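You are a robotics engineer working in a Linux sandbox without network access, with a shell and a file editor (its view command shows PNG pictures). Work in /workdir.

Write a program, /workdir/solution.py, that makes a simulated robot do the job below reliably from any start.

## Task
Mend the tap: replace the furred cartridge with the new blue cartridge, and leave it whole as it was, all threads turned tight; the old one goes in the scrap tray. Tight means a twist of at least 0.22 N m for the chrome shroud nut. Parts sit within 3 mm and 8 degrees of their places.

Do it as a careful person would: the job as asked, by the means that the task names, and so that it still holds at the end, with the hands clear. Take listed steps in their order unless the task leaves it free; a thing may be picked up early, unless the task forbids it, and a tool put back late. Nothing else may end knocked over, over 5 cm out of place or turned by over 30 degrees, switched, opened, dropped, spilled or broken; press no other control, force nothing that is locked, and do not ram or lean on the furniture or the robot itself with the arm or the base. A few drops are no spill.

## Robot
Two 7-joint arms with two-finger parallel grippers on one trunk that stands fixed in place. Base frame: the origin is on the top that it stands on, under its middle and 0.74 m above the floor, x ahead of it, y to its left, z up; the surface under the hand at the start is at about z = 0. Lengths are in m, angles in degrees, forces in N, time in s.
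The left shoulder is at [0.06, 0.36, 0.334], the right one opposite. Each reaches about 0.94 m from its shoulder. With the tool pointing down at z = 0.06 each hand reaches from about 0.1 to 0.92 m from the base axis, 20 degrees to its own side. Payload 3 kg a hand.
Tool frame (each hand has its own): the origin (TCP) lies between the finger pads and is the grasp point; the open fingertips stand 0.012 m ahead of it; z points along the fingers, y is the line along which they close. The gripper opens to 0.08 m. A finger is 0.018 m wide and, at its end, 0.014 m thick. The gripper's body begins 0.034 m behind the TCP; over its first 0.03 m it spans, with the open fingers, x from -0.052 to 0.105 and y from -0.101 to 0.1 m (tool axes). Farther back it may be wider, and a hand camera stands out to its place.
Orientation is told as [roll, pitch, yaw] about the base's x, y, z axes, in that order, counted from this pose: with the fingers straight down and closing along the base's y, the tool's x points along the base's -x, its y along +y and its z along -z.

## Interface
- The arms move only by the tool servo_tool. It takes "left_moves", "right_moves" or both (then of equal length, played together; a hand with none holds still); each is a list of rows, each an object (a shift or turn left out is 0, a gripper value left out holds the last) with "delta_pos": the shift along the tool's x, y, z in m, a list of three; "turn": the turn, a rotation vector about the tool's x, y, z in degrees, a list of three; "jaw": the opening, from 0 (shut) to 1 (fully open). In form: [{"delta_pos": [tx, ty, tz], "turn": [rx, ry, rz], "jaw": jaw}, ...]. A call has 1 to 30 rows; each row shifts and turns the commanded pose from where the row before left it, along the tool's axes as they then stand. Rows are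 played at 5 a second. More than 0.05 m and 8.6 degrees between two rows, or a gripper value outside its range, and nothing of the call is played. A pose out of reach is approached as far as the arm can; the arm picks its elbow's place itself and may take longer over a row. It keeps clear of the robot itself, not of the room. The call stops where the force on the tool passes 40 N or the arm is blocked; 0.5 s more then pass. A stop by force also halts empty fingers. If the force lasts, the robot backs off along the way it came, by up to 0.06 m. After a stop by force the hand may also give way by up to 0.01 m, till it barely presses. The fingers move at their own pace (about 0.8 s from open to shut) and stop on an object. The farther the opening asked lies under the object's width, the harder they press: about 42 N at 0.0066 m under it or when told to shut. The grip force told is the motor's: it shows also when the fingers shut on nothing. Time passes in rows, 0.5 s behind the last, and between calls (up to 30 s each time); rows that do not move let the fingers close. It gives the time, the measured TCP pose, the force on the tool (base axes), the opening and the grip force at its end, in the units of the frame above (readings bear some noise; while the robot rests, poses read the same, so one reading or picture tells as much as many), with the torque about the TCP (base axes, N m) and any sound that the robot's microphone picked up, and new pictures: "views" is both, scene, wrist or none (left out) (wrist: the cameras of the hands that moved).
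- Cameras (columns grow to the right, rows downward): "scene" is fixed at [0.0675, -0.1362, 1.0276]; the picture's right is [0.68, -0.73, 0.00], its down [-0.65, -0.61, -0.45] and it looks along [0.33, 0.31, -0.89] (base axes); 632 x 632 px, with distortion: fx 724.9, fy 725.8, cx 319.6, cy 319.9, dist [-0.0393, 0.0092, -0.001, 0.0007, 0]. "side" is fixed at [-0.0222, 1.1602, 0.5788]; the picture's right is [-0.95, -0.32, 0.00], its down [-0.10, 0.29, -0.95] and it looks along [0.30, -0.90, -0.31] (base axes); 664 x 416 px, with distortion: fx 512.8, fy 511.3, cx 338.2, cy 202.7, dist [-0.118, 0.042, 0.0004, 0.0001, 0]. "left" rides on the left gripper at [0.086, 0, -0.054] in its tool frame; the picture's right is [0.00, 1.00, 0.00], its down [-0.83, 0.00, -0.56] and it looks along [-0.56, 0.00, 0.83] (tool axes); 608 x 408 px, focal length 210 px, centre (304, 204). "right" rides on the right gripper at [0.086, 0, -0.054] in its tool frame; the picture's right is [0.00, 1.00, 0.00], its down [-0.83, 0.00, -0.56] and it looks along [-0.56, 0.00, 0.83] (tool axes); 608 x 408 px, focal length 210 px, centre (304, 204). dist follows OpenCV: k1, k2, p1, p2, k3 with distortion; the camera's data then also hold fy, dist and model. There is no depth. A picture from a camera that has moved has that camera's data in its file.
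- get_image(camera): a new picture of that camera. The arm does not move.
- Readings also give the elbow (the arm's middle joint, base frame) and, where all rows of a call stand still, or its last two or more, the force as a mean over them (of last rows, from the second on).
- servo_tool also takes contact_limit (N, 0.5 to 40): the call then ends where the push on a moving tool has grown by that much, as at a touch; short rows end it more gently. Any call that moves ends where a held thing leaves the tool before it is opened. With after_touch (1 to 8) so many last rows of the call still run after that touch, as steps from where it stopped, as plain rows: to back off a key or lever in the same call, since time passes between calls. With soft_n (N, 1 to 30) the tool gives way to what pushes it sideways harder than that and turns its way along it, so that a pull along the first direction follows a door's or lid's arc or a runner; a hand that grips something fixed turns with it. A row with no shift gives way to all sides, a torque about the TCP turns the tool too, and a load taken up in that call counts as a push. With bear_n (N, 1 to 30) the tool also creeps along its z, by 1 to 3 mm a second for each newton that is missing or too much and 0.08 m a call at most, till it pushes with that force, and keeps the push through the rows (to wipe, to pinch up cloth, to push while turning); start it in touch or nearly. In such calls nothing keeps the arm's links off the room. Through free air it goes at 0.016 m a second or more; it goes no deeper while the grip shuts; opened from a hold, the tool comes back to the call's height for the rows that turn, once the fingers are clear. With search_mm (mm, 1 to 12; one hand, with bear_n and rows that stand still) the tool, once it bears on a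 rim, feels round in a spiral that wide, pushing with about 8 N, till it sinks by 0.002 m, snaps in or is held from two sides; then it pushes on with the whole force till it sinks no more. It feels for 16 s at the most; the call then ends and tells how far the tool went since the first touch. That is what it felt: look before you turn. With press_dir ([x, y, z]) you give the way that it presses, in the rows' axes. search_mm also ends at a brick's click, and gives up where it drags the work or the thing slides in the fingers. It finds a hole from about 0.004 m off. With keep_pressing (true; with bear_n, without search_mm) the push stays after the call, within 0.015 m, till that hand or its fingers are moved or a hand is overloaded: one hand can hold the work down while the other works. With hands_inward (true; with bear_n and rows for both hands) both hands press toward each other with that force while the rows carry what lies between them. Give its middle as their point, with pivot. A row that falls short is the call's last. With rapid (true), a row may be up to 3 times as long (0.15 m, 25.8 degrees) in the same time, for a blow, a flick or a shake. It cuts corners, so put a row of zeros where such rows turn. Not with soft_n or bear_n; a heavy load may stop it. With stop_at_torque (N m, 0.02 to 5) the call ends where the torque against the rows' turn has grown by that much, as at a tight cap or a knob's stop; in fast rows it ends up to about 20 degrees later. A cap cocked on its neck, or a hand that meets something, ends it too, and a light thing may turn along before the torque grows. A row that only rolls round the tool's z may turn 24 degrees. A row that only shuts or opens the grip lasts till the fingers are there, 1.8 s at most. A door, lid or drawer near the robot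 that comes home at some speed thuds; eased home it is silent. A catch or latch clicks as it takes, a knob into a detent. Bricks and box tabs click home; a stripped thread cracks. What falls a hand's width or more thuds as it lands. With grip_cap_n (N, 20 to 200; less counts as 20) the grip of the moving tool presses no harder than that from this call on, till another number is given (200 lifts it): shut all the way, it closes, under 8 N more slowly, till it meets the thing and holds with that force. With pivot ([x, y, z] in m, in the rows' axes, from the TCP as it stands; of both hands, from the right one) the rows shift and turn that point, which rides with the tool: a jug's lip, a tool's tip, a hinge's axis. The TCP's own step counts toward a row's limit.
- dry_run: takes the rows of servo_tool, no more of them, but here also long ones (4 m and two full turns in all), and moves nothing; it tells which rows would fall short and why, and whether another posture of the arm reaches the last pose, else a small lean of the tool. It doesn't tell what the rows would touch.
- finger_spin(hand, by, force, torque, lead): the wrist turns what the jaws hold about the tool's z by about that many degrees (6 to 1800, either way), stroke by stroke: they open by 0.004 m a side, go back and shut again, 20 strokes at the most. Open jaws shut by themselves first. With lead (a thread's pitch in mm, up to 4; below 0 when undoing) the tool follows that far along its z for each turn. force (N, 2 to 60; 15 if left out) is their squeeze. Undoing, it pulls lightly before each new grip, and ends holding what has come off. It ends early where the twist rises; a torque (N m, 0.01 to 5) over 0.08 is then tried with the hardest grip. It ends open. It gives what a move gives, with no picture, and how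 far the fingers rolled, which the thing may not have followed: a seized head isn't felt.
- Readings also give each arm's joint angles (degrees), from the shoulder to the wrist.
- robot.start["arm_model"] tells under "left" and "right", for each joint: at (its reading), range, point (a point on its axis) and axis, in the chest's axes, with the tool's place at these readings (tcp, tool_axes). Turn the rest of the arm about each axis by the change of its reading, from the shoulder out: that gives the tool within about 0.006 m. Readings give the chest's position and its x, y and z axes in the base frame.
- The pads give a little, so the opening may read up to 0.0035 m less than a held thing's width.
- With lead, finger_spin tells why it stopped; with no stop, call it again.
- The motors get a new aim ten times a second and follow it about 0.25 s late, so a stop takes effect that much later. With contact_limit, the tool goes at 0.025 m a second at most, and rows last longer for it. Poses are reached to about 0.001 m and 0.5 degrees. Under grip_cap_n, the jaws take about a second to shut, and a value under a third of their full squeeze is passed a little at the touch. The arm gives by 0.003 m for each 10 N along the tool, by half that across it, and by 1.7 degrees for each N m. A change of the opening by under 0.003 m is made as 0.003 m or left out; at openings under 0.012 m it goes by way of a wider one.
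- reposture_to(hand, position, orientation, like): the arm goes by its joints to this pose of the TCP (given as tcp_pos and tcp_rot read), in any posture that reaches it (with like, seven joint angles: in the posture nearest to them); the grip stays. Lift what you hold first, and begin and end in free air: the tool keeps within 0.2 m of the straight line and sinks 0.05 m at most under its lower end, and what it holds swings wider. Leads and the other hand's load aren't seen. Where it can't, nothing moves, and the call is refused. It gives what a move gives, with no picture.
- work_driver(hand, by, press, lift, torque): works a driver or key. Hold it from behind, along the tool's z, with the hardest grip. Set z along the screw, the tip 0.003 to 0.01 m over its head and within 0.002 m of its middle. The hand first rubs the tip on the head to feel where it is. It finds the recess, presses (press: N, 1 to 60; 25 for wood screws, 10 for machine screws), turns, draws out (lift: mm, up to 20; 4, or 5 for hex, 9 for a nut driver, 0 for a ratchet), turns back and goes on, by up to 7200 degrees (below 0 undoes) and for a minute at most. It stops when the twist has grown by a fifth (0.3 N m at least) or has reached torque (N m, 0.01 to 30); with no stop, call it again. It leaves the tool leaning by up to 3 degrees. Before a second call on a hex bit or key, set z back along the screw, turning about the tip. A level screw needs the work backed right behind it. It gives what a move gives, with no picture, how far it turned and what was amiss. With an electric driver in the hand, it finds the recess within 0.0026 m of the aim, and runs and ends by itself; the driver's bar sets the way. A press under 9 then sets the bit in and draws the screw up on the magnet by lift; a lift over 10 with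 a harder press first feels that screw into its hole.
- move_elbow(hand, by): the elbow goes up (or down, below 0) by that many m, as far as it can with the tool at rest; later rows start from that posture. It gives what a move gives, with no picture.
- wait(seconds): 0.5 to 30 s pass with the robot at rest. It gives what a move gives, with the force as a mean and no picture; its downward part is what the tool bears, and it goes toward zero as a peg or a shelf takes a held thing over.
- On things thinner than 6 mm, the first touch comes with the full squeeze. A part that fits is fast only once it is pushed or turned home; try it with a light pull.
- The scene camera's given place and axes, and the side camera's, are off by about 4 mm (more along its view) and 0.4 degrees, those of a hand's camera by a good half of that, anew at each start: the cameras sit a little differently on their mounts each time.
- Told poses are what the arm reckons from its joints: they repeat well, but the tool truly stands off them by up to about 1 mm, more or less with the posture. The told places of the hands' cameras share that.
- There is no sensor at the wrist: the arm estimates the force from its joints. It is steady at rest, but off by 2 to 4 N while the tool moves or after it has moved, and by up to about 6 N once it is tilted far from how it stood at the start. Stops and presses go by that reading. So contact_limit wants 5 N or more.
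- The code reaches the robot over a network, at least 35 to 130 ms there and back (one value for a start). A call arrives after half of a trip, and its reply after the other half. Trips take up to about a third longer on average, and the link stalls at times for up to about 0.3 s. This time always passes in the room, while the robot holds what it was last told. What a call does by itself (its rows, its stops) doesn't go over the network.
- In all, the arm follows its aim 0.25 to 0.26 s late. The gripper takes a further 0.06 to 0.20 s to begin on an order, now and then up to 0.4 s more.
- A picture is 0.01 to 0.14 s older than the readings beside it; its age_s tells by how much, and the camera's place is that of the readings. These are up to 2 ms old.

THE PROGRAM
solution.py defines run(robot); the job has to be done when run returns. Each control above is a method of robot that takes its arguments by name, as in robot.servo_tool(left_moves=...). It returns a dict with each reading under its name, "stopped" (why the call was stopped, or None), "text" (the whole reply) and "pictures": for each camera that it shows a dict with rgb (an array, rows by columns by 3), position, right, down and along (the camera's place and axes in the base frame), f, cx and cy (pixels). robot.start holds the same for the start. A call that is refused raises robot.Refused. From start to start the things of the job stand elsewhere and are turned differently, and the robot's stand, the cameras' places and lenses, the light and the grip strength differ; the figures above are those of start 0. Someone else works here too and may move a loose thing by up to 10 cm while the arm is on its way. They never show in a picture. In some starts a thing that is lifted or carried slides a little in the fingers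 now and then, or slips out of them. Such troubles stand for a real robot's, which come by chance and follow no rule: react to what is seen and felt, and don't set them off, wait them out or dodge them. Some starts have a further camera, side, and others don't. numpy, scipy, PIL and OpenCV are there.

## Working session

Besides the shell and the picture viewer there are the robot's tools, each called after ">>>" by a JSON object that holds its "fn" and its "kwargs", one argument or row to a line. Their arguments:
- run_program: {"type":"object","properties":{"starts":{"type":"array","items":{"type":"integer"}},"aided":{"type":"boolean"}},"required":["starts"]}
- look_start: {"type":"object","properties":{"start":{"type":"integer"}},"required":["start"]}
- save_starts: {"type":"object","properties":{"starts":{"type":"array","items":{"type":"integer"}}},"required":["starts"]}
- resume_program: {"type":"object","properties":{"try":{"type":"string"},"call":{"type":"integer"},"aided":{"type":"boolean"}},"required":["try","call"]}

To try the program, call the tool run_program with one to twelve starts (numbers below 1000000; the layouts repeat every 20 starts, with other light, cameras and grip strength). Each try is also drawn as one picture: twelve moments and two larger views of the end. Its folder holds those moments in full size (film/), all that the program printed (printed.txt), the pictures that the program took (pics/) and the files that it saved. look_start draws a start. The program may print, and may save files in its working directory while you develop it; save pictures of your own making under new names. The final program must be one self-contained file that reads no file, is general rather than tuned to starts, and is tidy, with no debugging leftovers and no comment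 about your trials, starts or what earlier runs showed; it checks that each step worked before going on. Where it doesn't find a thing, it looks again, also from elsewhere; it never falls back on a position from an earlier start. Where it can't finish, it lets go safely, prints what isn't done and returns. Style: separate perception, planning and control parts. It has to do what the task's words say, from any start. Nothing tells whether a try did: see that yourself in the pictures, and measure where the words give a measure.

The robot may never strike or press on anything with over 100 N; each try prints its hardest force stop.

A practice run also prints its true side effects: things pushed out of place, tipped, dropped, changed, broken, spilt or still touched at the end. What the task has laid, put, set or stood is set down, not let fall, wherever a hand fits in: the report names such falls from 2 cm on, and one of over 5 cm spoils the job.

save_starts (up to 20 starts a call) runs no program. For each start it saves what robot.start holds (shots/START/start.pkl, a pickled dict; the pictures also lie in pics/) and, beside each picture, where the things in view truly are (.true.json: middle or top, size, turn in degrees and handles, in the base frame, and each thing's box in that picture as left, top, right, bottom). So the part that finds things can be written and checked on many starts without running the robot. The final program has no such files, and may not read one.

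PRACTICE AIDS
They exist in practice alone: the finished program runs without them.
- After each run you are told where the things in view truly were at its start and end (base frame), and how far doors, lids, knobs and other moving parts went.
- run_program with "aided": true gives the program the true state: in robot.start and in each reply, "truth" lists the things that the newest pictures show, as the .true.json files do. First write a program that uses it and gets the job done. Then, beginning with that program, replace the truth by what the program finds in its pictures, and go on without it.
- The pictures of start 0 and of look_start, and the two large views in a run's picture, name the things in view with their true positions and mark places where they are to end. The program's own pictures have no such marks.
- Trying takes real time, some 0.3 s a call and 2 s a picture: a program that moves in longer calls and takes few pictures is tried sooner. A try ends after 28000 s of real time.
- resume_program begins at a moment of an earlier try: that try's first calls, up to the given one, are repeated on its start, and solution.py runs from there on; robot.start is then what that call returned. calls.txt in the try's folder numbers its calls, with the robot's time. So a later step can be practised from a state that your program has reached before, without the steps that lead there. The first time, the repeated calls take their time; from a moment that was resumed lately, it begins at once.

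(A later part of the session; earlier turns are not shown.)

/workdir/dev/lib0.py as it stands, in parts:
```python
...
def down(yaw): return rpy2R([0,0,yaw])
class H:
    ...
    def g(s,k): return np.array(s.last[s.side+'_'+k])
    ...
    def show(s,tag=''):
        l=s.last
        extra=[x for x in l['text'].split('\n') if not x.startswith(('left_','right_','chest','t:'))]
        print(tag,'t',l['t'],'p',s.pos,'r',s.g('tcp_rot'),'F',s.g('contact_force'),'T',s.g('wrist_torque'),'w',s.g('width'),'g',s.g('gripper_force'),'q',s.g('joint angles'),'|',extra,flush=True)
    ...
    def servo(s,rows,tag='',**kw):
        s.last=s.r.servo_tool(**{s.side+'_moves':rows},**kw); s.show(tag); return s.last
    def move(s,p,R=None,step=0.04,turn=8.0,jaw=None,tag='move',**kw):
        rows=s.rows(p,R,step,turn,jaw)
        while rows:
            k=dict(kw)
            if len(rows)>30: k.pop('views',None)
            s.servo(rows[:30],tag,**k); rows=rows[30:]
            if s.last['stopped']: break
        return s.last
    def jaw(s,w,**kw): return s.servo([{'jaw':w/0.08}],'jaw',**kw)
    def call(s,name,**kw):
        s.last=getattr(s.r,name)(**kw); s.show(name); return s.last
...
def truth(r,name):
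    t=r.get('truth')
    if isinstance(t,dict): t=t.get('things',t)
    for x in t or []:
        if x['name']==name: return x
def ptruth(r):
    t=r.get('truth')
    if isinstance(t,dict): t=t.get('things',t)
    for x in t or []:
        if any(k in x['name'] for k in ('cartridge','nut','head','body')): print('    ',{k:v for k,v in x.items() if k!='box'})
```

>>> {"fn": "run_program", "kwargs": {
  "starts": [0],
  "aided": true
}}

```text
start 0: the program ran to its end; ended at 21 s after 18 calls; force stops 0; side effects: none; picture: runs/002_start0/film.png
truly, at the start (base frame, m): blue cartridge middle [0.259, 0.135, 0.042], turned -175.0 degrees; chrome shroud nut middle [0.385, -0.03, 0.104], turned -90.0 degrees; white tap head middle [0.385, -0.03, 0.137], turned -90.0 degrees; scrap top [0.403, 0.132, 0.016], turned 150.0 degrees; pillar tap leaflet middle [0.613, 0.029, 0.133], turned -92.0 degrees; yellow t-shirt middle [0.437, -0.295, 0.022], its own corners (two of the hem, then the upper outer ends) [[0.386, -0.318, 0.003], [0.441, -0.289, 0.002], [0.469, -0.357, 0.001], [0.393, -0.18, 0.002]], the middle of its top edge [0.482, -0.26, 0.002], 22% lying open; east sash window middle [1.015, -0.05, 0.552], slid to 0.0 (shut 0.0, open 0.45); scrap tray middle [0.403, 0.132, 0.023], turned 150.0 degrees
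truly, at the end (base frame, m): blue cartridge middle [0.259, 0.135, 0.042], turned -175.0 degrees; chrome shroud nut middle [0.385, -0.03, 0.104], turned -90.0 degrees; white tap head middle [0.385, -0.029, 0.138], turned -89.0 degrees; scrap top [0.403, 0.132, 0.016], turned 150.0 degrees; pillar tap body middle [0.357, -0.03, 0.057], turned -90.0 degrees; tap parts board middle [0.355, 0.065, 0.006], turned -90.0 degrees; scrap tray middle [0.403, 0.132, 0.023], turned 150.0 degrees; pillar tap leaflet middle [0.613, 0.029, 0.133], turned -92.0 degrees; yellow t-shirt middle [0.437, -0.295, 0.022], its own corners (two of the hem, then the upper outer ends) [[0.386, -0.318, 0.003], [0.441, -0.289, 0.002], [0.469, -0.357, 0.001], [0.393, -0.18, 0.002]], the middle of its top edge [0.482, -0.26, 0.002], 22% lying open; tray goods board middle [0.365, -0.125, -0.179], turned -90.0 degrees; east sash window middle [1.015, -0.05, 0.552], slid to 0.0 (shut 0.0, open 0.45)
truly, parts that move: east sash window slides from 0 (shut) to 450 (open) mm: 0 at the start, 0 to 0 on the way, 0 at the end
1] F [  1.9  -5.8 -10.7] T [-0.09 -0.02  0.06] w 0.0419 g 42.0 q [  9.5  15.7  39.3 135.5 -18.1  33.5  63. ] | ["left joints allow a turn about the tool's z of: [300.0, -60.0]"]
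pull t 16.0 p [ 0.385  -0.0296  0.1429] r [-0.1  0.1  0. ] F [-1.1 -2.3 -1.3] T [-0.05  0.05  0.04] w 0.0419 g 41.9 q [  9.   14.8  40.  135.6 -16.9  34.1  62.1] | ["left joints allow a turn about the tool's z of: [300.0, -60.0]", 'heard: pop']
pull t 16.7 p [ 0.3852 -0.0296  0.1446] r [0. 0. 0.] F [-0.2 -1.  -1.5] T [-0.08  0.    0.02] w 0.0419 g 42.3 q [  8.9  14.5  40.1 135.6 -16.6  34.3  61.9] | ["left joints allow a turn about the tool's z of: [300.0, -60.0]"]
pull t 17.5 p [ 0.385  -0.0295  0.1468] r [0. 0. 0.] F [ 0.  -0.9 -1.1] T [-0.1   0.09  0.05] w 0.0419 g 42.3 q [  8.7  14.2  40.3 135.6 -16.2  34.6  61.6] | ["left joints allow a turn about the tool's z of: [300.0, -60.0]"]
pull t 18.2 p [ 0.385  -0.0295  0.1489] r [ 0.   0.  -0.1] F [ 0.1 -0.7 -0.6] T [-0.06  0.15  0.05] w 0.0419 g 41.4 q [  8.6  13.9  40.6 135.6 -15.8  34.8  61.3] | ["left joints allow a turn about the tool's z of: [300.0, -60.0]"]
pull t 19.0 p [ 0.3851 -0.0298  0.151 ] r [0. 0. 0.] F [ 0.3 -0.1 -0.6] T [-0.02  0.08  0.03] w 0.0419 g 42.5 q [  8.4  13.6  40.7 135.6 -15.4  35.   61.1] | ["left joints allow a turn about the tool's z of: [300.0, -60.0]"]
pull t 19.8 p [ 0.3849 -0.0296  0.1529] r [ 0.   0.  -0.1] F [ 0.6  0.1 -1. ] T [-0.04  0.15 -0.03] w 0.0419 g 41.9 q [  8.3  13.2  40.9 135.6 -15.   35.3  60.8] | ["left joints allow a turn about the tool's z of: [300.0, -60.0]"]
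move t 21.2 p [ 0.3848 -0.0296  0.1906] r [-0.1  0.   0. ] F [ 1.2  0.5 -0.7] T [-0.07  0.16 -0.03] w 0.0166 g 0.1 q [  6.4   7.3  43.6 135.2  -7.8  39.7  55.7] | ["left joints allow a turn about the tool's z of: [300.0, -60.0]", 'stopped in row 4 (left hand): the held thing left the tool; the commanded pose is now the measured one']
     {'name': 'blue cartridge', 'centre': [0.259, 0.135, 0.042], 'size': [0.028, 0.028, 0.06], 'yaw': -175.0, 'tilt': 0, 'foot_top_z': [0.012, 0.072]}
     {'name': 'chrome shroud nut', 'centre': [0.385, -0.03, 0.104], 'size': [0.05, 0.05, 0.029], 'yaw': -90.0, 'tilt': 0, 'foot_top_z': [0.09, 0.119]}
     {'name': 'white tap head', 'centre': [0.385, -0.029, 0.138], 'size': [0.042, 0.042, 0.029], 'yaw': -89.0, 'tilt': 0, 'foot_top_z': [0.123, 0.152]}
     {'name': 'pillar tap body', 'centre': [0.357, -0.03, 0.057], 'size': [0.15, 0.166, 0.09], 'yaw': -90.0, 'tilt': 0, 'foot_top_z': [0.012, 0.102]}
```

```bash
cd /workdir/runs/002_start0; ls . pics film; cat printed.txt | cut -c1-260; cat calls.txt | cut -c1-200
```

```text
.:
calls.txt
film
film.png
pics
printed.txt
solution.py

film:
00_0s.png
01_0s.png
02_7s.png
03_7s.png
04_12s.png
05_12s.png
06_18s.png
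07_18s.png
08_21s.png
09_21s.png
10_21s.png
11_21s.png

pics:
000_left.json
000_left.png
000_right.json
000_right.png
000_scene.json
000_scene.png
000_side.json
000_side.png
001_left.json
001_left.png
002_left.json
002_left.png
003_left.json
003_left.png
006_left.json
006_left.png
007_left.json
007_left.png
008_left.json
008_left.png
009_left.json
009_left.png
021_left.json
021_left.png
021_scene.json
021_scene.png
<class 'list'>
     {'name': 'blue cartridge', 'centre': [0.259, 0.135, 0.042], 'size': [0.028, 0.028, 0.06], 'yaw': -175.0, 'tilt': 0, 'foot_top_z': [0.012, 0.072]}
     {'name': 'chrome shroud nut', 'centre': [0.385, -0.03, 0.104], 'size': [0.05, 0.05, 0.029], 'yaw': -90.0, 'tilt': 0, 'foot_top_z': [0.09, 0.119]}
     {'name': 'white tap head', 'centre': [0.385, -0.03, 0.137], 'size': [0.042, 0.042, 0.029], 'yaw': -90.0, 'tilt': 0, 'foot_top_z': [0.122, 0.151]}
move t 2.2 p [0.259  0.1351 0.2494] r [ 0.1 -0.2  0.1] F [ 0.5  0.3 -1.1] T [-0.08  0.05  0.01] w 0.08 g 0.1 q [ 26.5 -43.2  24.9 167.6  20.4  54.6  33.1] | ["left joints allow a turn about the tool's z of: [310.0, -120.0]"]
move t 3.6 p [0.2589 0.1338 0.1009] r [0.1 0.1 0. ] F [0.3 1.3 0.2] T [-0.25  0.1   0.13] w 0.08 g 0.0 q [ 20.8  -9.4  34.2 173.   19.8  15.7  35.5] | ["left joints allow a turn about the tool's z of: [290.0, -120.0]"]
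move t 4.8 p [0.2588 0.1359 0.0596] r [0. 0. 0.] F [ 0.  -0.2  0. ] T [-0.03 -0.01  0.05] w 0.08 g 0.0 q [ 14.3   4.7  26.5 171.3 -25.7   4.9  66.3] | ["left joints allow a turn about the tool's z of: [100.0, -120.0]"]
move t 6.6 p [0.2581 0.1354 0.2201] r [-0.1 -0.1  0. ] F [-0.2  0.4 -0.2] T [-0.05  0.05  0.02] w 0.08 g 0.1 q [ 21.8 -40.8  32.1 169.7  27.1  49.7  28.9] | ["left joints allow a turn about the tool's z of: [300.0, -120.0]"]
move t 8.4 p [ 0.3861 -0.0308  0.2197] r [0.2 0.2 0. ] F [-0.1  0.2 -1. ] T [-0.15  0.09 -0.03] w 0.08 g 0.1 q [  5.    3.5  45.3 133.6  -3.5  44.3  52.7] | ["left joints allow a turn about the tool's z of: [300.0, -60.0]"]
move t 9.3 p [ 0.3842 -0.0308  0.1698] r [0. 0. 0.] F [-0.3  0.   0.3] T [-0.1  -0.05  0.04] w 0.08 g 0.1 q [  7.   10.7  42.8 135.3 -12.   37.4  58.8] | ["left joints allow a turn about the tool's z of: [300.0, -60.0]"]
move t 10.7 p [ 0.3848 -0.0296  0.1371] r [0. 0. 0.] F [ 0.6 -0.1  0.1] T [-0.05  0.03  0.04] w 0.08 g 0.1 q [  9.5  15.7  39.4 135.6 -18.1  33.5  63. ] | ["left joints allow a turn about the tool's z of: [300.0, -60.0]"]
jaw t 12.4 p [ 0.3848 -0.03    0.1368] r [0. 0. 0.] F [-1.1 -2.1  0.1] T [-0.07  0.03  0.08] w 0.0419 g 42.0 q [  9.5  15.7  39.3 135.5 -18.1  33.5  63. ] | ["left joints allow a turn about the tool's z of: [300.0, -60.0]"]
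wait t 13.5 p [ 0.3848 -0.03    0.1368] r [0. 0. 0.] F [-1.  -2.1  0.1] T [-0.07  0.04  0.07] w 0.0419 g 41.9 q [  9.5  15.7  39.3 135.5 -18.1  33.5  63. ] | []
pull t 14.2 p [ 0.3848 -0.03    0.1369] r [ 0.   0.  -0.1] F [ 0.4 -3.9 -5.2] T [-0.07  0.01  0.08] w 0.0419 g 42.7 q [  9.5  15.7  39.3 135.5 -18.1  33.5  63. ] | ["left joints allow a turn about the tool's z of: [300.0, -60.0]"]
pull t 15.2 p [ 0.3848 -0.0299  0.1369] r [ 0.   0.  -0.1] F [  1.9  -5.8 -10.7] T [-0.09 -0.02  0.06] w 0.0419 g 42.0 q [  9.5  15.7  39.3 135.5 -18.1  33.5  63. ] | ["left joints allow a turn about the tool's z of: [300.0, -60.0]"]
pull t 16.0 p [ 0.385  -0.0296  0.1429] r [-0.1  0.1  0. ] F [-1.1 -2.3 -1.3] T [-0.05  0.05  0.04] w 0.0419 g 41.9 q [  9.   14.8  40.  135.6 -16.9  34.1  62.1] | ["left joints allow a turn about the tool's z of: [300.0, -60.0]", 'heard: pop']
pull t 16.7 p [ 0.3852 -0.0296  0.1446] r [0. 0. 0.] F [-0.2 -1.  -1.5] T [-0.08  0.    0.02] w 0.0419 g 42.3 q [  8.9  14.5  40.1 135.6 -16.6  34.3  61.9] | ["left joints allow a turn about the tool's z of: [300.0, -60.0]"]
pull t 17.5 p [ 0.385  -0.0295  0.1468] r [0. 0. 0.] F [ 0.  -0.9 -1.1] T [-0.1   0.09  0.05] w 0.0419 g 42.3 q [  8.7  14.2  40.3 135.6 -16.2  34.6  61.6] | ["left joints allow a turn about the tool's z of: [300.0, -60.0]"]
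pull t 18.2 p [ 0.385  -0.0295  0.1489] r [ 0.   0.  -0.1] F [ 0.1 -0.7 -0.6] T [-0.06  0.15  0.05] w 0.0419 g 41.4 q [  8.6  13.9  40.6 135.6 -15.8  34.8  61.3] | ["left joints allow a turn about the tool's z of: [300.0, -60.0]"]
pull t 19.0 p [ 0.3851 -0.0298  0.151 ] r [0. 0. 0.] F [ 0.3 -0.1 -0.6] T [-0.02  0.08  0.03] w 0.0419 g 42.5 q [  8.4  13.6  40.7 135.6 -15.4  35.   61.1] | ["left joints allow a turn about the tool's z of: [300.0, -60.0]"]
pull t 19.8 p [ 0.3849 -0.0296  0.1529] r [ 0.   0.  -0.1] F [ 0.6  0.1 -1. ] T [-0.04  0.15 -0.03] w 0.0419 g 41.9 q [  8.3  13.2  40.9 135.6 -15.   35.3  60.8] | ["left joints allow a turn about the tool's z of: [300.0, -60.0]"]
move t 21.2 p [ 0.3848 -0.0296  0.1906] r [-0.1  0.   0. ] F [ 1.2  0.5 -0.7] T [-0.07  0.16 -0.03] w 0.0166 g 0.1 q [  6.4   7.3  43.6 135.2  -7.8  39.7  55.7] | ["left joints allow a turn about the tool's z of: [300.0, -60.0]", 'stopped in row 4 (left hand):
     {'name': 'blue cartridge', 'centre': [0.259, 0.135, 0.042], 'size': [0.028, 0.028, 0.06], 'yaw': -175.0, 'tilt': 0, 'foot_top_z': [0.012, 0.072]}
     {'name': 'chrome shroud nut', 'centre': [0.385, -0.03, 0.104], 'size': [0.05, 0.05, 0.029], 'yaw': -90.0, 'tilt': 0, 'foot_top_z': [0.09, 0.119]}
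     {'name': 'white tap head', 'centre': [0.385, -0.029, 0.138], 'size': [0.042, 0.042, 0.029], 'yaw': -89.0, 'tilt': 0, 'foot_top_z': [0.123, 0.152]}
     {'name': 'pillar tap body', 'centre': [0.357, -0.03, 0.057], 'size': [0.15, 0.166, 0.09], 'yaw': -90.0, 'tilt': 0, 'foot_top_z': [0.012, 0.102]}
1 2.2 s servo_tool
2 3.6 s servo_tool
3 4.8 s servo_tool
4 6.6 s servo_tool
5 8.4 s servo_tool
6 9.3 s servo_tool
7 10.7 s servo_tool
8 12.4 s servo_tool
9 13.5 s wait
10 14.2 s servo_tool
11 15.2 s servo_tool
12 16.0 s servo_tool
13 16.7 s servo_tool
14 17.5 s servo_tool
15 18.2 s servo_tool
16 19.0 s servo_tool
17 19.8 s servo_tool
18 21.2 s servo_tool
```

View /workdir/runs/002_start0/film.png

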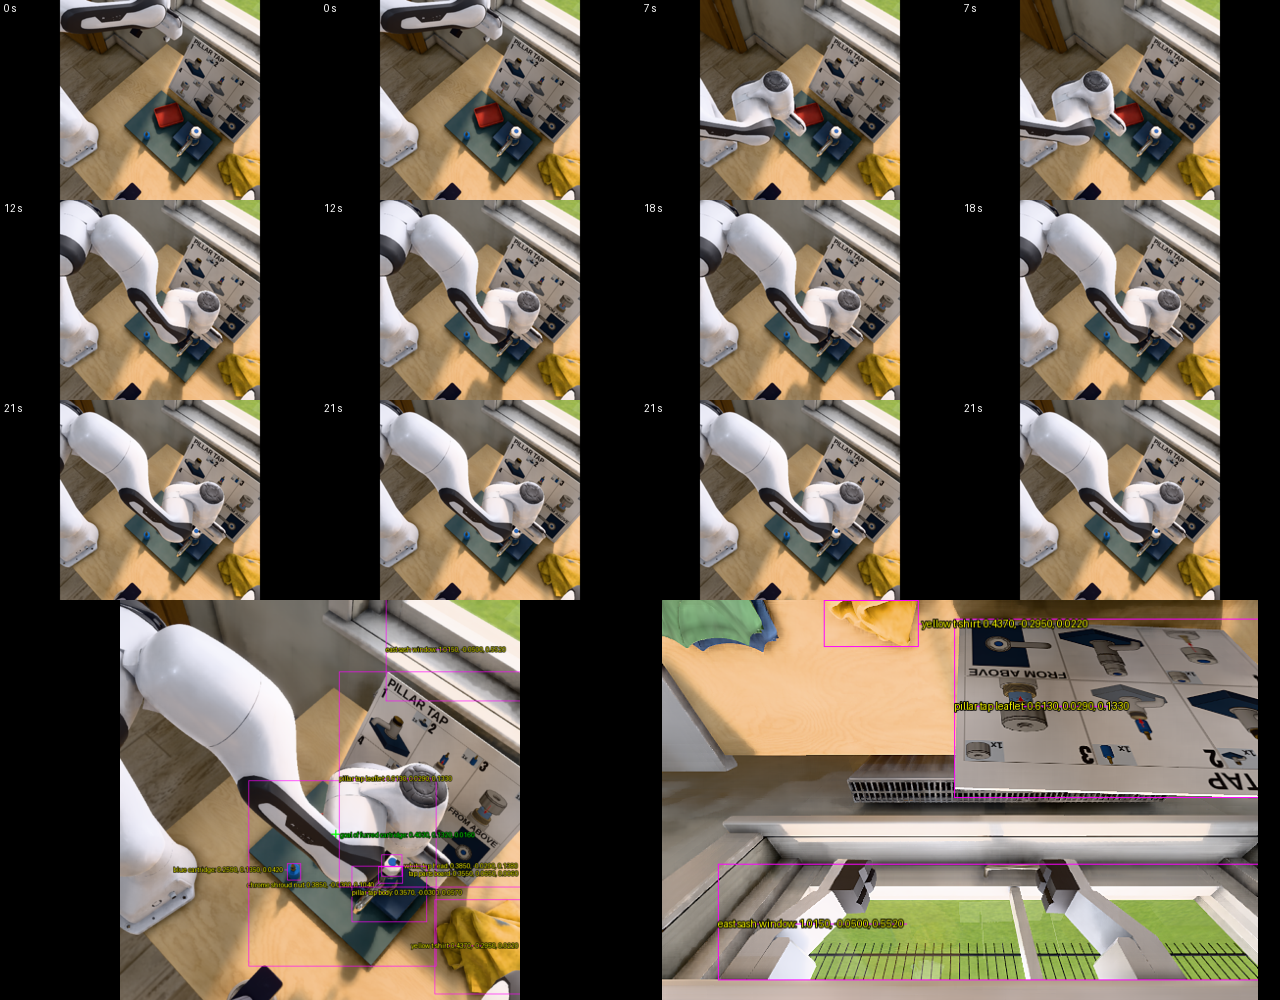

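```bash
cd /workdir; cat > dev/mont.py <<'EOF'
import sys,cv2,numpy as np,glob,os
# usage: mont.py out cols scale crop(x0,y0,x1,y1 or -) files...
out,cols,sc,crop=sys.argv[1],int(sys.argv[2]),float(sys.argv[3]),sys.argv[4]
ims=[]
for f in sys.argv[5:]:
    im=cv2.imread(f)
    if crop!='-':
        x0,y0,x1,y1=map(int,crop.split(',')); im=im[y0:y1,x0:x1]
    im=cv2.resize(im,None,fx=sc,fy=sc,interpolation=cv2.INTER_CUBIC if sc>1 else cv2.INTER_AREA)
    cv2.putText(im,os.path.basename(f)[:-4],(3,14),0,0.5,(0,255,255),1)
    ims.append(im)
H=max(i.shape[0] for i in ims);W=max(i.shape[1] for i in ims)
ims=[np.pad(i,((0,H-i.shape[0]),(0,W-i.shape[1]),(0,0))) for i in ims]
while len(ims)%cols: ims.append(ims[0]*0)
cv2.imwrite(out,np.vstack([np.hstack(ims[i:i+cols]) for i in range(0,len(ims),cols)]))
EOF
python3 dev/mont.py v/a.png 3 1 - runs/002_start0/pics/00[1-9]_left.png runs/002_start0/pics/021_left.png
```

```text
(no output)
```

View /workdir/v/a.png

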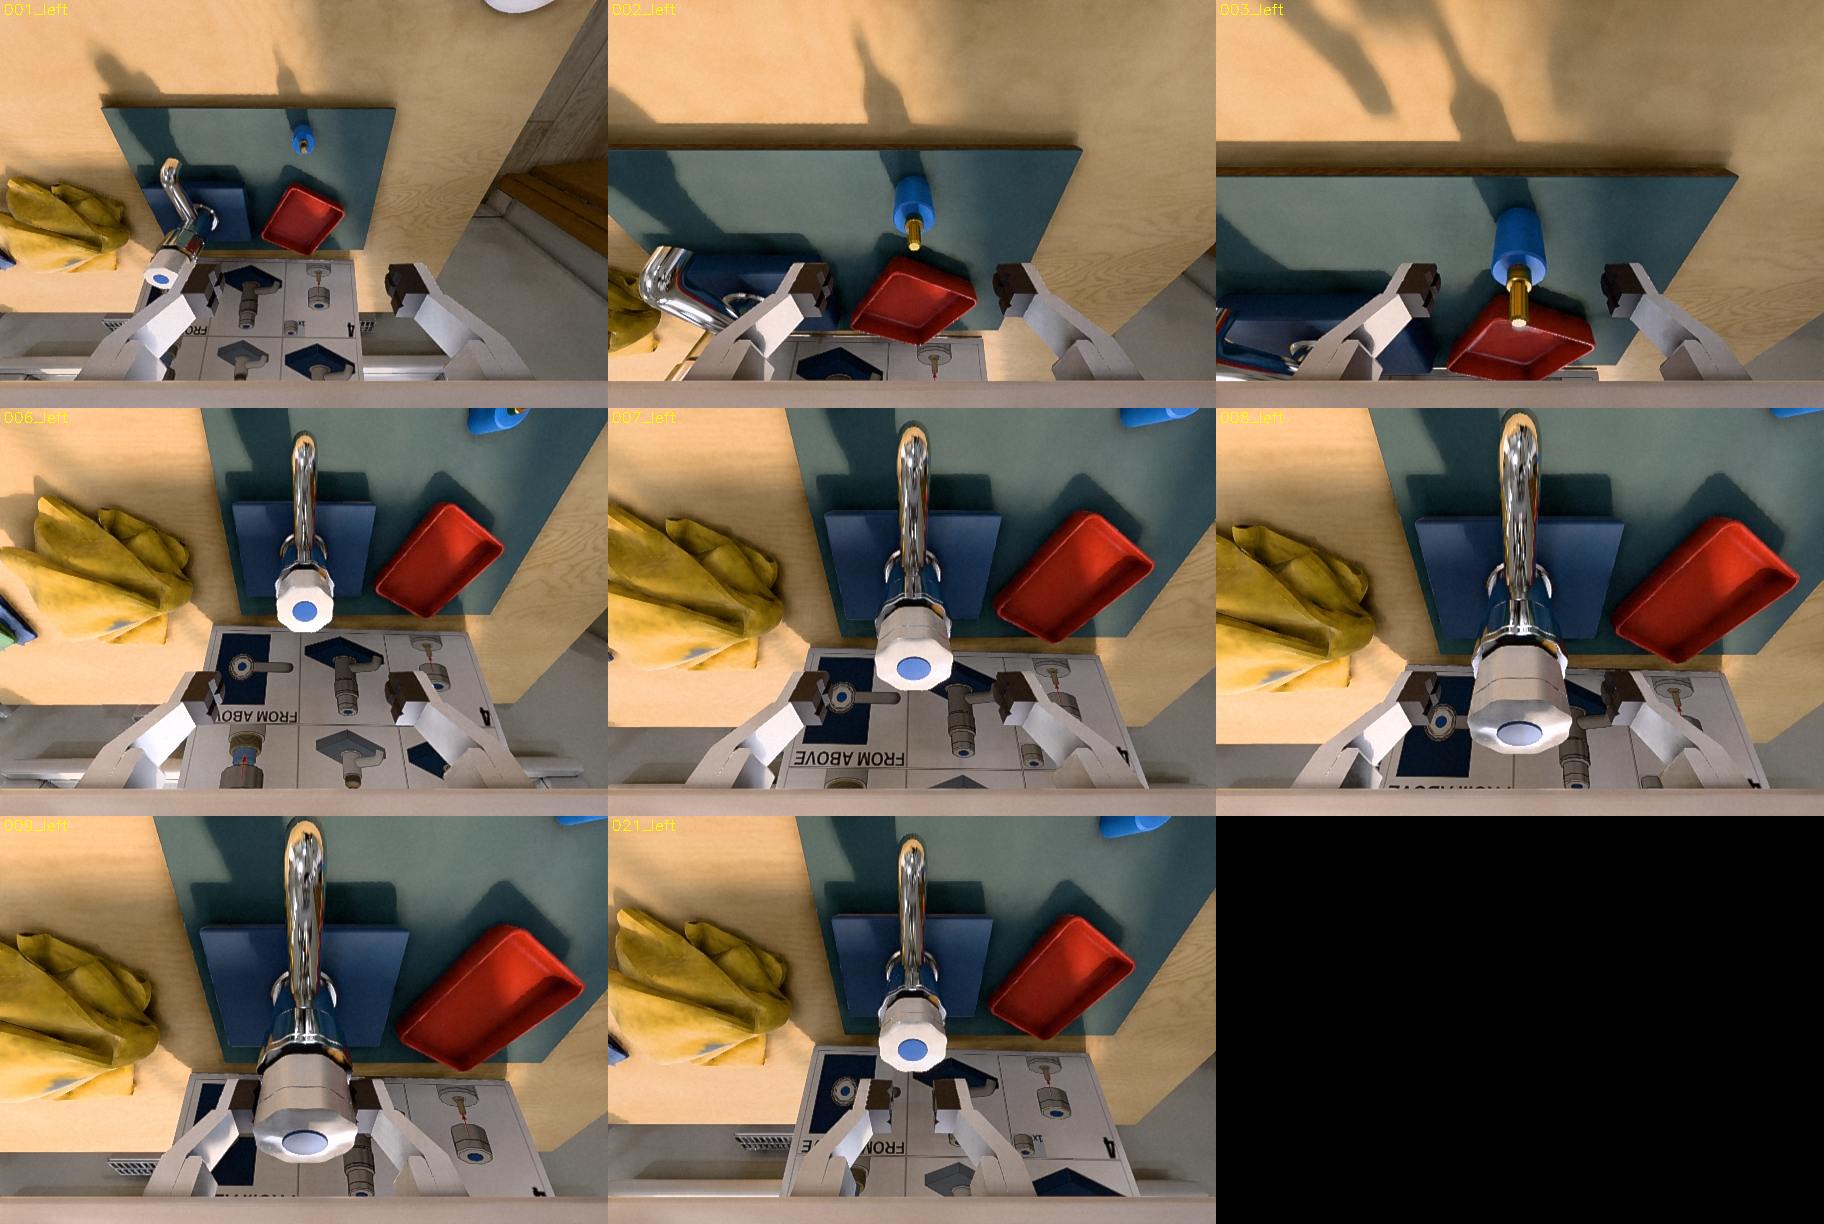

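```bash
cd /workdir/dev; sed -i "s/extra=\[x for x in l\['text'\].split('\\\\n') if not x.startswith(('left_','right_','chest','t:'))\]/extra=[x for x in l['text'].split('\\\\n') if not x.startswith(('left_','right_','chest','t:')) and 'joints allow' not in x]/" lib0.py; grep -n "extra=" lib0.py; cat > e2.py <<'EOF'
def run(robot):
    h=H(robot,'left')
    c=np.array([0.385,-0.03,0.137])
    Y=22.5
    h.move([c[0],c[1],0.22],down(Y))
    h.move([c[0],c[1],0.134],down(Y),views='wrist',step=0.02)
    h.jaw(0,views='wrist')
    h.move([c[0],c[1],0.19],down(Y),views='wrist',step=0.005); ptruth(h.last)
    print({k:v for k,v in h.last.items() if k not in('text','pictures','truth')})
    if h.last['stopped']: return
    h.move([0.27,-0.03+0.09,0.19],down(Y),views='wrist')
    h.move([0.27,0.06,0.04],down(Y),step=0.03)
    h.move([0.27,0.06,0.02],down(Y),step=0.003,contact_limit=5,views='wrist')
    h.jaw(0.06,views='wrist'); ptruth(h.last)
    h.move([0.27,0.06,0.19],down(Y),views='wrist')
    h.move([c[0],c[1],0.19],down(0),views='wrist',jaw=1)
    h.move([c[0],c[1],0.14],down(0),views='wrist')
    h.move([c[0],c[1],0.104],down(0),views='wrist',step=0.01); ptruth(h.last)
    h.jaw(0,views='wrist')
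    for i in range(10):
        h.servo([{'turn':[0,0,-3]}],'turn')
    h.servo([{}],views='wrist'); ptruth(h.last)
    h.call('finger_spin',hand='left',by=-360,lead=-1.5)
    h.servo([{}],views='wrist'); ptruth(h.last)
EOF
cat lib0.py e2.py > ../solution.py
```

```text
17:        extra=[x for x in l['text'].split('\n') if not x.startswith(('left_','right_','chest','t:')) and 'joints allow' not in x]
```

>>> {"fn": "run_program", "kwargs": {
  "starts": [0],
  "aided": true
}}

```text
start 0: the program ran to its end; ended at 66 s after 26 calls; force stops 2, the hardest at 40 N; side effects: none; picture: runs/003_start0/film.png
truly, at the start (base frame, m): blue cartridge middle [0.259, 0.135, 0.042], turned -175.0 degrees; chrome shroud nut middle [0.385, -0.03, 0.104], turned -90.0 degrees; white tap head middle [0.385, -0.03, 0.137], turned -90.0 degrees; scrap top [0.403, 0.132, 0.016], turned 150.0 degrees; pillar tap leaflet middle [0.613, 0.029, 0.133], turned -92.0 degrees; yellow t-shirt middle [0.437, -0.295, 0.022], its own corners (two of the hem, then the upper outer ends) [[0.386, -0.318, 0.003], [0.441, -0.289, 0.002], [0.469, -0.357, 0.001], [0.393, -0.18, 0.002]], the middle of its top edge [0.482, -0.26, 0.002], 22% lying open; east sash window middle [1.015, -0.05, 0.552], slid to 0.0 (shut 0.0, open 0.45); scrap tray middle [0.403, 0.132, 0.023], turned 150.0 degrees
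truly, at the end (base frame, m): blue cartridge middle [0.259, 0.135, 0.042], turned -175.0 degrees; chrome shroud nut middle [0.385, -0.03, 0.106], turned -60.0 degrees; white tap head middle [0.269, 0.062, 0.027], turned -90.0 degrees; furred cartridge middle [0.385, -0.03, 0.108], turned -90.0 degrees; scrap top [0.403, 0.132, 0.016], turned 150.0 degrees; pillar tap body middle [0.357, -0.03, 0.057], turned -90.0 degrees; tap parts board middle [0.355, 0.065, 0.006], turned -90.0 degrees; scrap tray middle [0.403, 0.132, 0.023], turned 150.0 degrees; pillar tap leaflet middle [0.613, 0.029, 0.133], turned -92.0 degrees; yellow t-shirt middle [0.437, -0.295, 0.022], its own corners (two of the hem, then the upper outer ends) [[0.386, -0.318, 0.003], [0.441, -0.289, 0.002], [0.469, -0.357, 0.001], [0.393, -0.18, 0.002]], the middle of its top edge [0.482, -0.26, 0.002], 22% lying open; tray goods board middle [0.365, -0.125, -0.179], turned -90.0 degrees; east sash window middle [1.015, -0.05, 0.552], slid to 0.0 (shut 0.0, open 0.45)
truly, parts that move: east sash window slides from 0 (shut) to 450 (open) mm: 0 at the start, 0 to 0 on the way, 0 at the end
-0.9] T [-0.37  0.24 -0.03] w 0.0499 g 42.4 q [ 19.5  19.2  28.8 135.4 -19.3  29.   91.3] | ['stops so far: 2, the hardest at 40 N']
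turn t 30.1 p [ 0.3844 -0.0303  0.1039] r [ 0.  -0.1 30. ] F [ 0.5  0.4 -0.6] T [-0.17  0.18  0.04] w 0.0499 g 41.9 q [ 20.1  19.1  28.3 135.4 -18.9  28.9  93.7] | ['stops so far: 2, the hardest at 40 N']
 t 30.8 p [ 0.3844 -0.0303  0.1039] r [ 0.  -0.1 30. ] F [ 0.6  0.6 -0.9] T [-0.34  0.1   0.06] w 0.0499 g 41.6 q [ 20.1  19.1  28.3 135.4 -19.   28.9  93.8] | ['stops so far: 2, the hardest at 40 N']
     {'name': 'blue cartridge', 'centre': [0.259, 0.135, 0.042], 'size': [0.028, 0.028, 0.06], 'yaw': -175.0, 'tilt': 0, 'foot_top_z': [0.012, 0.072]}
     {'name': 'chrome shroud nut', 'centre': [0.385, -0.03, 0.104], 'size': [0.05, 0.05, 0.029], 'yaw': -60.0, 'tilt': 0, 'foot_top_z': [0.09, 0.119]}
     {'name': 'white tap head', 'centre': [0.268, 0.062, 0.027], 'size': [0.042, 0.042, 0.029], 'yaw': -90.0, 'tilt': 0, 'foot_top_z': [0.012, 0.041]}
     {'name': 'furred cartridge', 'centre': [0.385, -0.03, 0.108], 'size': [0.028, 0.028, 0.06], 'yaw': -90.0, 'tilt': 0, 'foot_top_z': [0.078, 0.138]}
     {'name': 'pillar tap body', 'centre': [0.357, -0.03, 0.057], 'size': [0.15, 0.166, 0.09], 'yaw': -90.0, 'tilt': 0, 'foot_top_z': [0.012, 0.102]}
finger_spin t 64.8 p [ 0.3849 -0.0301  0.1052] r [ 0.4 -0.4 29.8] F [-0.2  1.  -2. ] T [-0.15 -0.04  0.11] w 0.0749 g 0.1 q [ 29.9  17.5  19.1 135.4 -12.9  28.8  89.4] | ['stops so far: 2, the hardest at 40 N', 'fingers rolled: -360.0', 'strokes: 3']
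 t 65.6 p [ 0.3849 -0.0301  0.1052] r [ 0.4 -0.4 29.8] F [-0.2  1.  -2. ] T [-0.15 -0.04  0.11] w 0.0749 g 0.1 q [ 29.9  17.5  19.1 135.4 -12.9  28.8  89.4] | ['stops so far: 2, the hardest at 40 N']
     {'name': 'blue cartridge', 'centre': [0.259, 0.135, 0.042], 'size': [0.028, 0.028, 0.06], 'yaw': -175.0, 'tilt': 0, 'foot_top_z': [0.012, 0.072]}
     {'name': 'chrome shroud nut', 'centre': [0.385, -0.03, 0.106], 'size': [0.05, 0.05, 0.029], 'yaw': -60.0, 'tilt': 0, 'foot_top_z': [0.091, 0.12]}
     {'name': 'white tap head', 'centre': [0.269, 0.062, 0.027], 'size': [0.042, 0.042, 0.029], 'yaw': -90.0, 'tilt': 0, 'foot_top_z': [0.012, 0.041]}
     {'name': 'furred cartridge', 'centre': [0.385, -0.03, 0.108], 'size': [0.028, 0.028, 0.06], 'yaw': -90.0, 'tilt': 0, 'foot_top_z': [0.078, 0.138]}
     {'name': 'pillar tap body', 'centre': [0.357, -0.03, 0.057], 'size': [0.15, 0.166, 0.09], 'yaw': -90.0, 'tilt': 0, 'foot_top_z': [0.012, 0.102]}
```

```bash
cd /workdir; grep -v "^     {" runs/003_start0/printed.txt | sed 's/q \[[^]]*\]//' | cut -c1-330; python3 dev/mont.py v/a.png 4 1.3 130,60,480,400 runs/003_start0/pics/0[0-9][0-9]_left.png
```

```text
move t 3.3 p [ 0.3856 -0.0298  0.2195] r [ 0.1 -0.2 22.5] F [-0.3 -0.2 -0.4] T [-0.06  0.16  0.05] w 0.08 g 0.1  | []
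move t 4.9 p [ 0.385  -0.0298  0.1343] r [ 0.   0.3 22.5] F [0.5 0.6 0. ] T [-0.18  0.11  0.09] w 0.08 g 0.0  | []
jaw t 6.3 p [ 0.3853 -0.0301  0.1346] r [ 0.   0.3 22.5] F [ 1.3 -1.4  0. ] T [-0.17  0.12  0.14] w 0.0387 g 41.8  | []
move t 10.1 p [ 0.3837 -0.0304  0.1893] r [ 0.1 -0.2 22.4] F [ 0.8 -0.3 -1.1] T [-0.1   0.15 -0.04] w 0.0387 g 42.2  | ['heard: pop']
{'stopped': None, 't': 10.1, 'left_tcp_pos': [0.3837, -0.0304, 0.1893], 'left_tcp_rot': [0.1, -0.2, 22.4], 'left_contact_force': [0.8, -0.3, -1.1], 'left_wrist_torque': [-0.1, 0.15, -0.04], 'left_width': 0.0387, 'left_gripper_force': 42.2, 'left_joint angles': [18.5, 6.3, 31.7, 135.2, -5.6, 39.6, 76.9], 'left_elbow': [0.1452, 0.
move t 11.4 p [0.2705 0.0596 0.1894] r [-0.2  0.2 22.6] F [ 0.9 -0.1 -1.6] T [-0.05  0.04  0.12] w 0.0387 g 42.3  | []
move t 13.4 p [0.2697 0.0599 0.0461] r [-0.4 -0.3 22.6] F [ 0.2  1.1 -1.1] T [-0.14  0.06  0.  ] w 0.0387 g 41.4  | ['stops so far: 1, the hardest at 40 N', 'stopped in row 5 (left hand): the force on the tool passed its limit at 40 N (the readings are from after the stop); the commanded pose is now the measured one']
move t 14.4 p [0.2693 0.0594 0.0454] r [-1.  -0.2 22.4] F [ 0.1 -0.6 -1. ] T [-0.16  0.09  0.  ] w 0.0387 g 42.5  | ['stops so far: 2, the hardest at 40 N', 'stopped in row 3 (left hand): the force on the tool passed its limit at 40 N (the readings are from after the stop); the commanded pose is now the measured one']
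jaw t 15.6 p [0.2692 0.0601 0.0446] r [-0.8 -0.1 22.4] F [ 0.4  0.8 -1.7] T [-0.16 -0.04  0.07] w 0.0598 g 0.0  | ['stops so far: 2, the hardest at 40 N']
move t 17.0 p [0.2696 0.0594 0.1898] r [-0.2 -0.2 22.5] F [ 0.6  1.  -1.3] T [-0.19  0.04 -0.01] w 0.0598 g 0.0  | ['stops so far: 2, the hardest at 40 N']
move t 18.4 p [ 0.3853 -0.0304  0.1893] r [ 0.4  0.3 -0.1] F [ 1.1  0.3 -0.7] T [-0.14  0.13  0.08] w 0.0797 g 0.0  | ['stops so far: 2, the hardest at 40 N']
move t 19.4 p [ 0.3852 -0.0303  0.14  ] r [ 0.  -0.1  0.1] F [1.  0.  0.9] T [-0.11  0.19 -0.07] w 0.0797 g 0.0  | ['stops so far: 2, the hardest at 40 N']
move t 20.7 p [ 0.3845 -0.0298  0.1039] r [ 0.  -0.1  0.1] F [ 0.9 -0.1  0.7] T [-0.07  0.09 -0.02] w 0.0797 g 0.0  | ['stops so far: 2, the hardest at 40 N']
jaw t 22.4 p [ 0.3845 -0.0302  0.1039] r [-0.1 -0.1  0.1] F [ 0.8 -0.1  0.4] T [ 0.08  0.13 -0.03] w 0.0496 g 41.9  | ['stops so far: 2, the hardest at 40 N']
turn t 23.2 p [ 0.3844 -0.0303  0.1039] r [ 0.  -0.1  2.9] F [0.5 0.9 1.1] T [-0.28  0.22  0.13] w 0.0496 g 42.1  | ['stops so far: 2, the hardest at 40 N']
turn t 24.0 p [ 0.3845 -0.0303  0.1039] r [-0.1 -0.1  6. ] F [ 0.7 -1.1  0.3] T [-0.32  0.26 -0.03] w 0.0496 g 42.0  | ['stops so far: 2, the hardest at 40 N']
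turn t 24.7 p [ 0.3845 -0.0303  0.1039] r [-0.1 -0.1  8.9] F [-0.1 -0.6  1. ] T [0.31 0.05 0.07] w 0.0499 g 42.1  | ['stops so far: 2, the hardest at 40 N']
turn t 25.5 p [ 0.3845 -0.0303  0.1039] r [ 0.  -0.1 12. ] F [ 0.6 -0.4  0. ] T [-0.34  0.15  0.  ] w 0.0499 g 41.8  | ['stops so far: 2, the hardest at 40 N']
turn t 26.2 p [ 0.3844 -0.0302  0.1039] r [ 0.  -0.1 14.9] F [-0.1  0.2  1.5] T [0.28 0.06 0.05] w 0.0499 g 41.5  | ['stops so far: 2, the hardest at 40 N']
turn t 27.0 p [ 0.3844 -0.0302  0.1039] r [-0.1 -0.1 18.1] F [0.3 0.2 0.4] T [0.1  0.05 0.09] w 0.0499 g 42.1  | ['stops so far: 2, the hardest at 40 N']
turn t 27.8 p [ 0.3844 -0.0302  0.1039] r [ 0.  -0.1 21.2] F [0.  0.6 0.4] T [0.27 0.07 0.11] w 0.0499 g 41.8  | ['stops so far: 2, the hardest at 40 N']
turn t 28.5 p [ 0.3844 -0.0302  0.1039] r [ 0.  -0.1 24. ] F [-0.2  0.8 -0.2] T [-0.11  0.05  0.11] w 0.0499 g 42.0  | ['stops so far: 2, the hardest at 40 N']
turn t 29.3 p [ 0.3844 -0.0303  0.1039] r [ 0.  -0.1 27.2] F [ 0.4  0.6 -0.9] T [-0.37  0.24 -0.03] w 0.0499 g 42.4  | ['stops so far: 2, the hardest at 40 N']
turn t 30.1 p [ 0.3844 -0.0303  0.1039] r [ 0.  -0.1 30. ] F [ 0.5  0.4 -0.6] T [-0.17  0.18  0.04] w 0.0499 g 41.9  | ['stops so far: 2, the hardest at 40 N']
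 t 30.8 p [ 0.3844 -0.0303  0.1039] r [ 0.  -0.1 30. ] F [ 0.6  0.6 -0.9] T [-0.34  0.1   0.06] w 0.0499 g 41.6  | ['stops so far: 2, the hardest at 40 N']
finger_spin t 64.8 p [ 0.3849 -0.0301  0.1052] r [ 0.4 -0.4 29.8] F [-0.2  1.  -2. ] T [-0.15 -0.04  0.11] w 0.0749 g 0.1  | ['stops so far: 2, the hardest at 40 N', 'fingers rolled: -360.0', 'strokes: 3']
 t 65.6 p [ 0.3849 -0.0301  0.1052] r [ 0.4 -0.4 29.8] F [-0.2  1.  -2. ] T [-0.15 -0.04  0.11] w 0.0749 g 0.1  | ['stops so far: 2, the hardest at 40 N']
```

View /workdir/v/a.png

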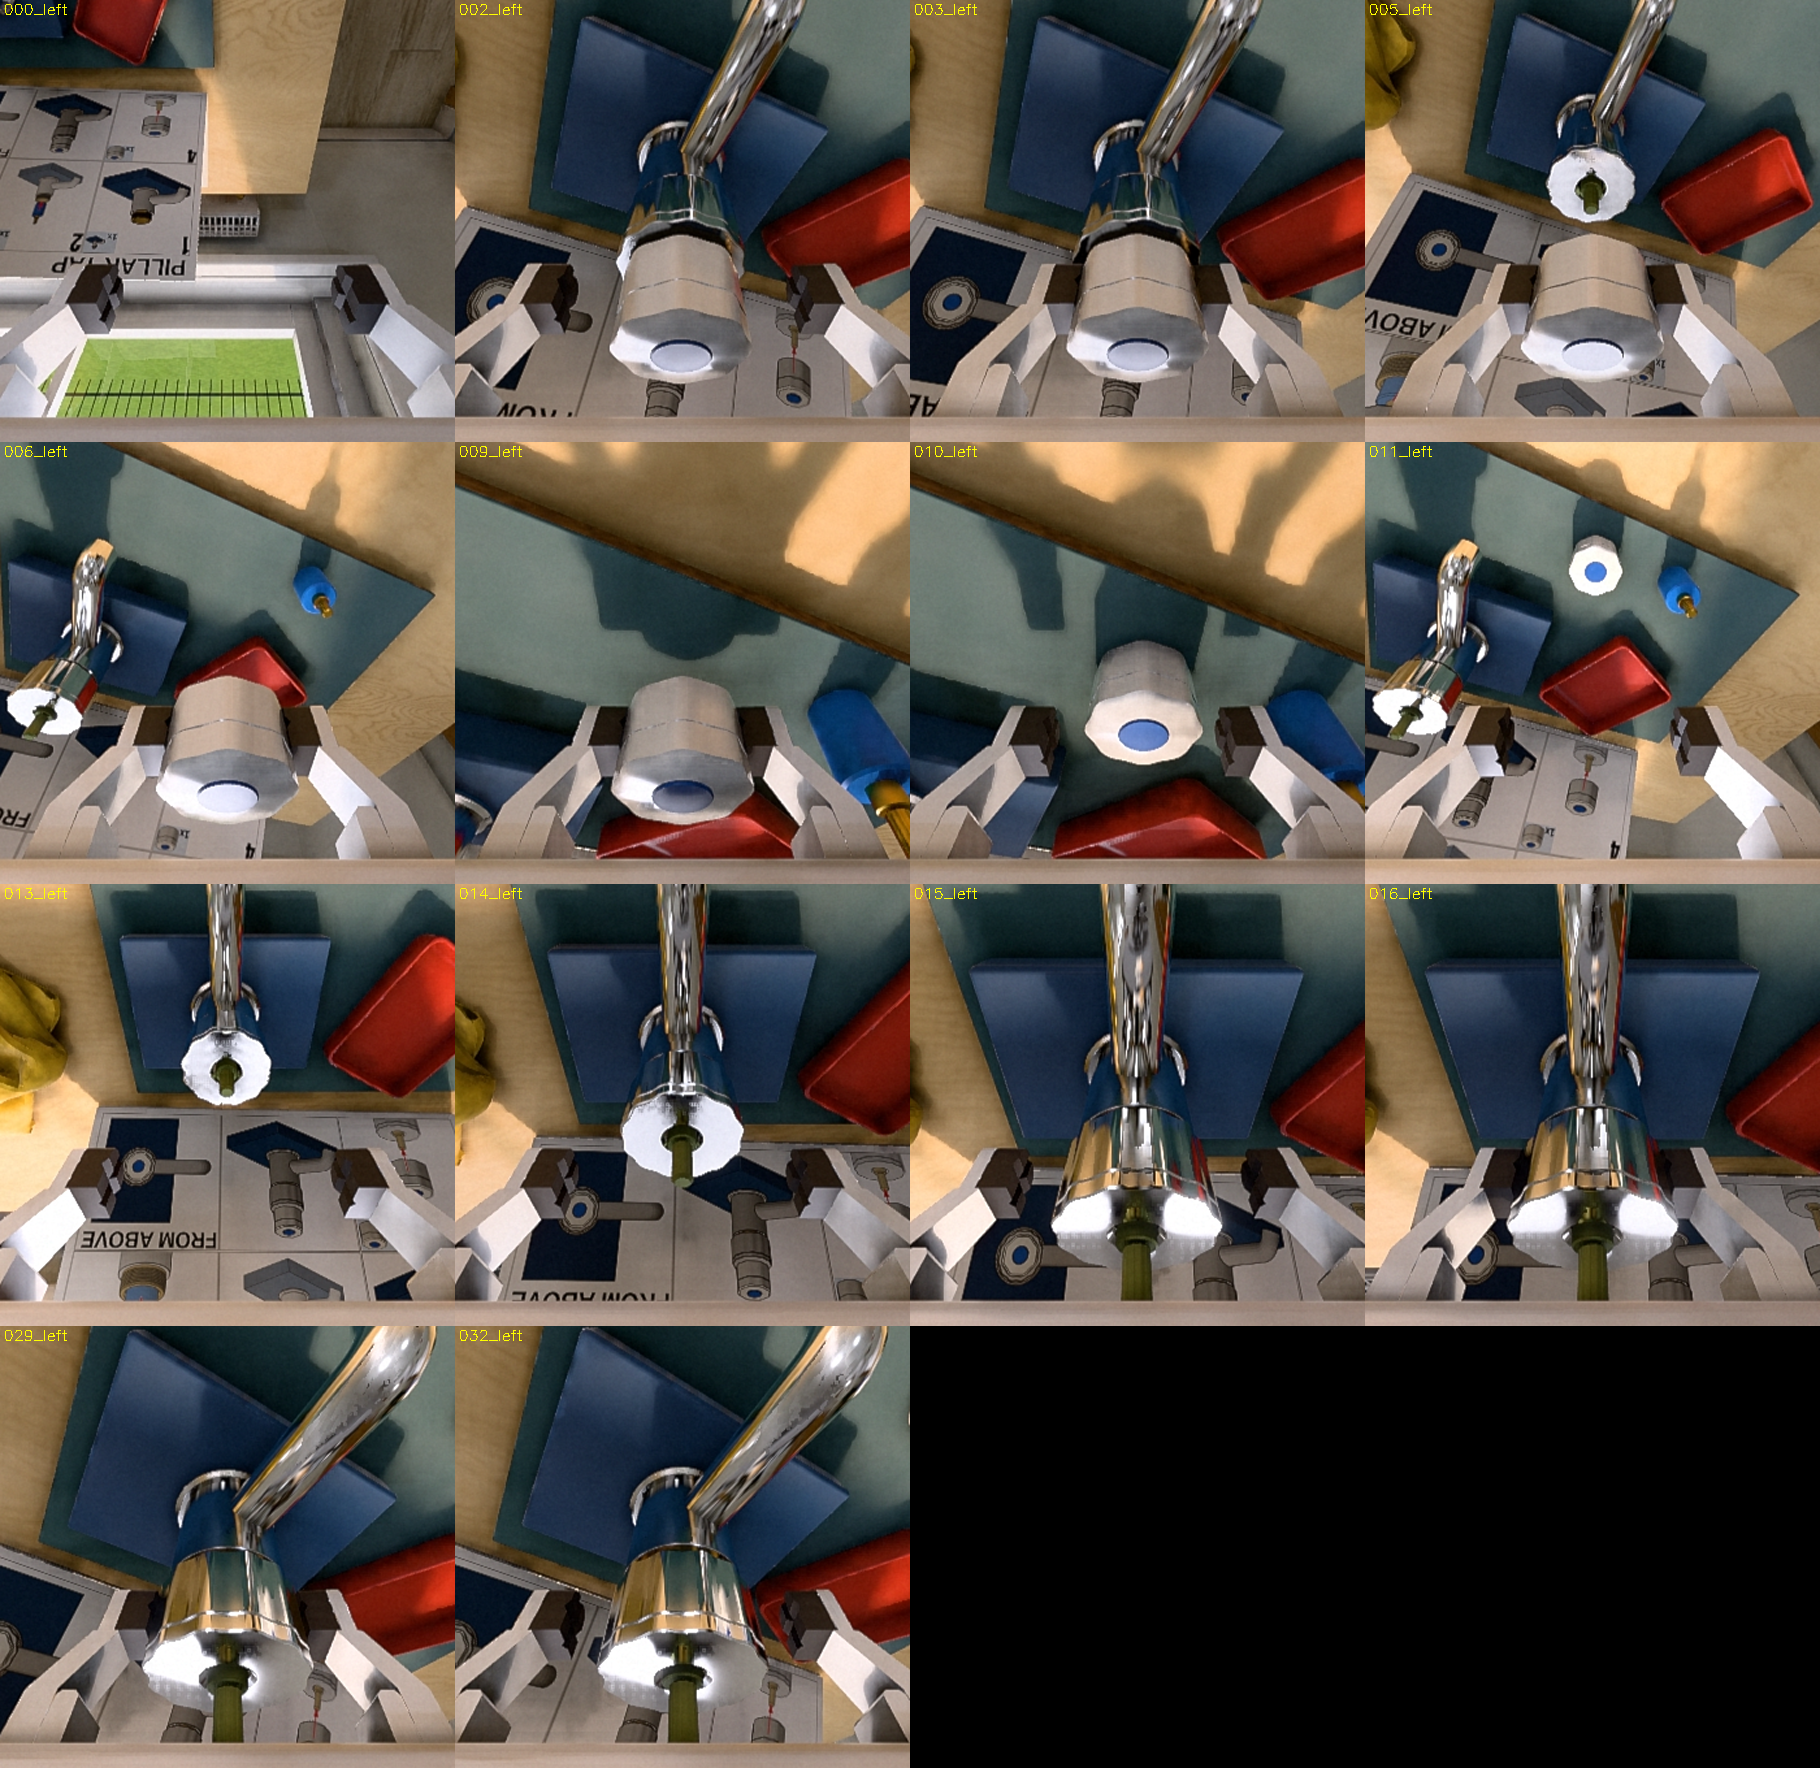

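```bash
cd /workdir/dev; cat > e3.py <<'EOF'
def run(robot):
    h=H(robot,'left')
    c=np.array([0.385,-0.03,0.137])
    h.show('start')
    for i in range(6):
        h.call('finger_spin',hand='left',by=-360,lead=-1.5)
        txt=h.last['text']
        h.servo([{}],views='wrist'); print(truth(h.last,'chrome shroud nut'))
        if h.g('gripper_force')>5: break
    h.move([c[0],c[1],0.18],step=0.005,views='wrist'); ptruth(h.last)
EOF
cat lib0.py e3.py > ../solution.py
```

```text
(no output)
```

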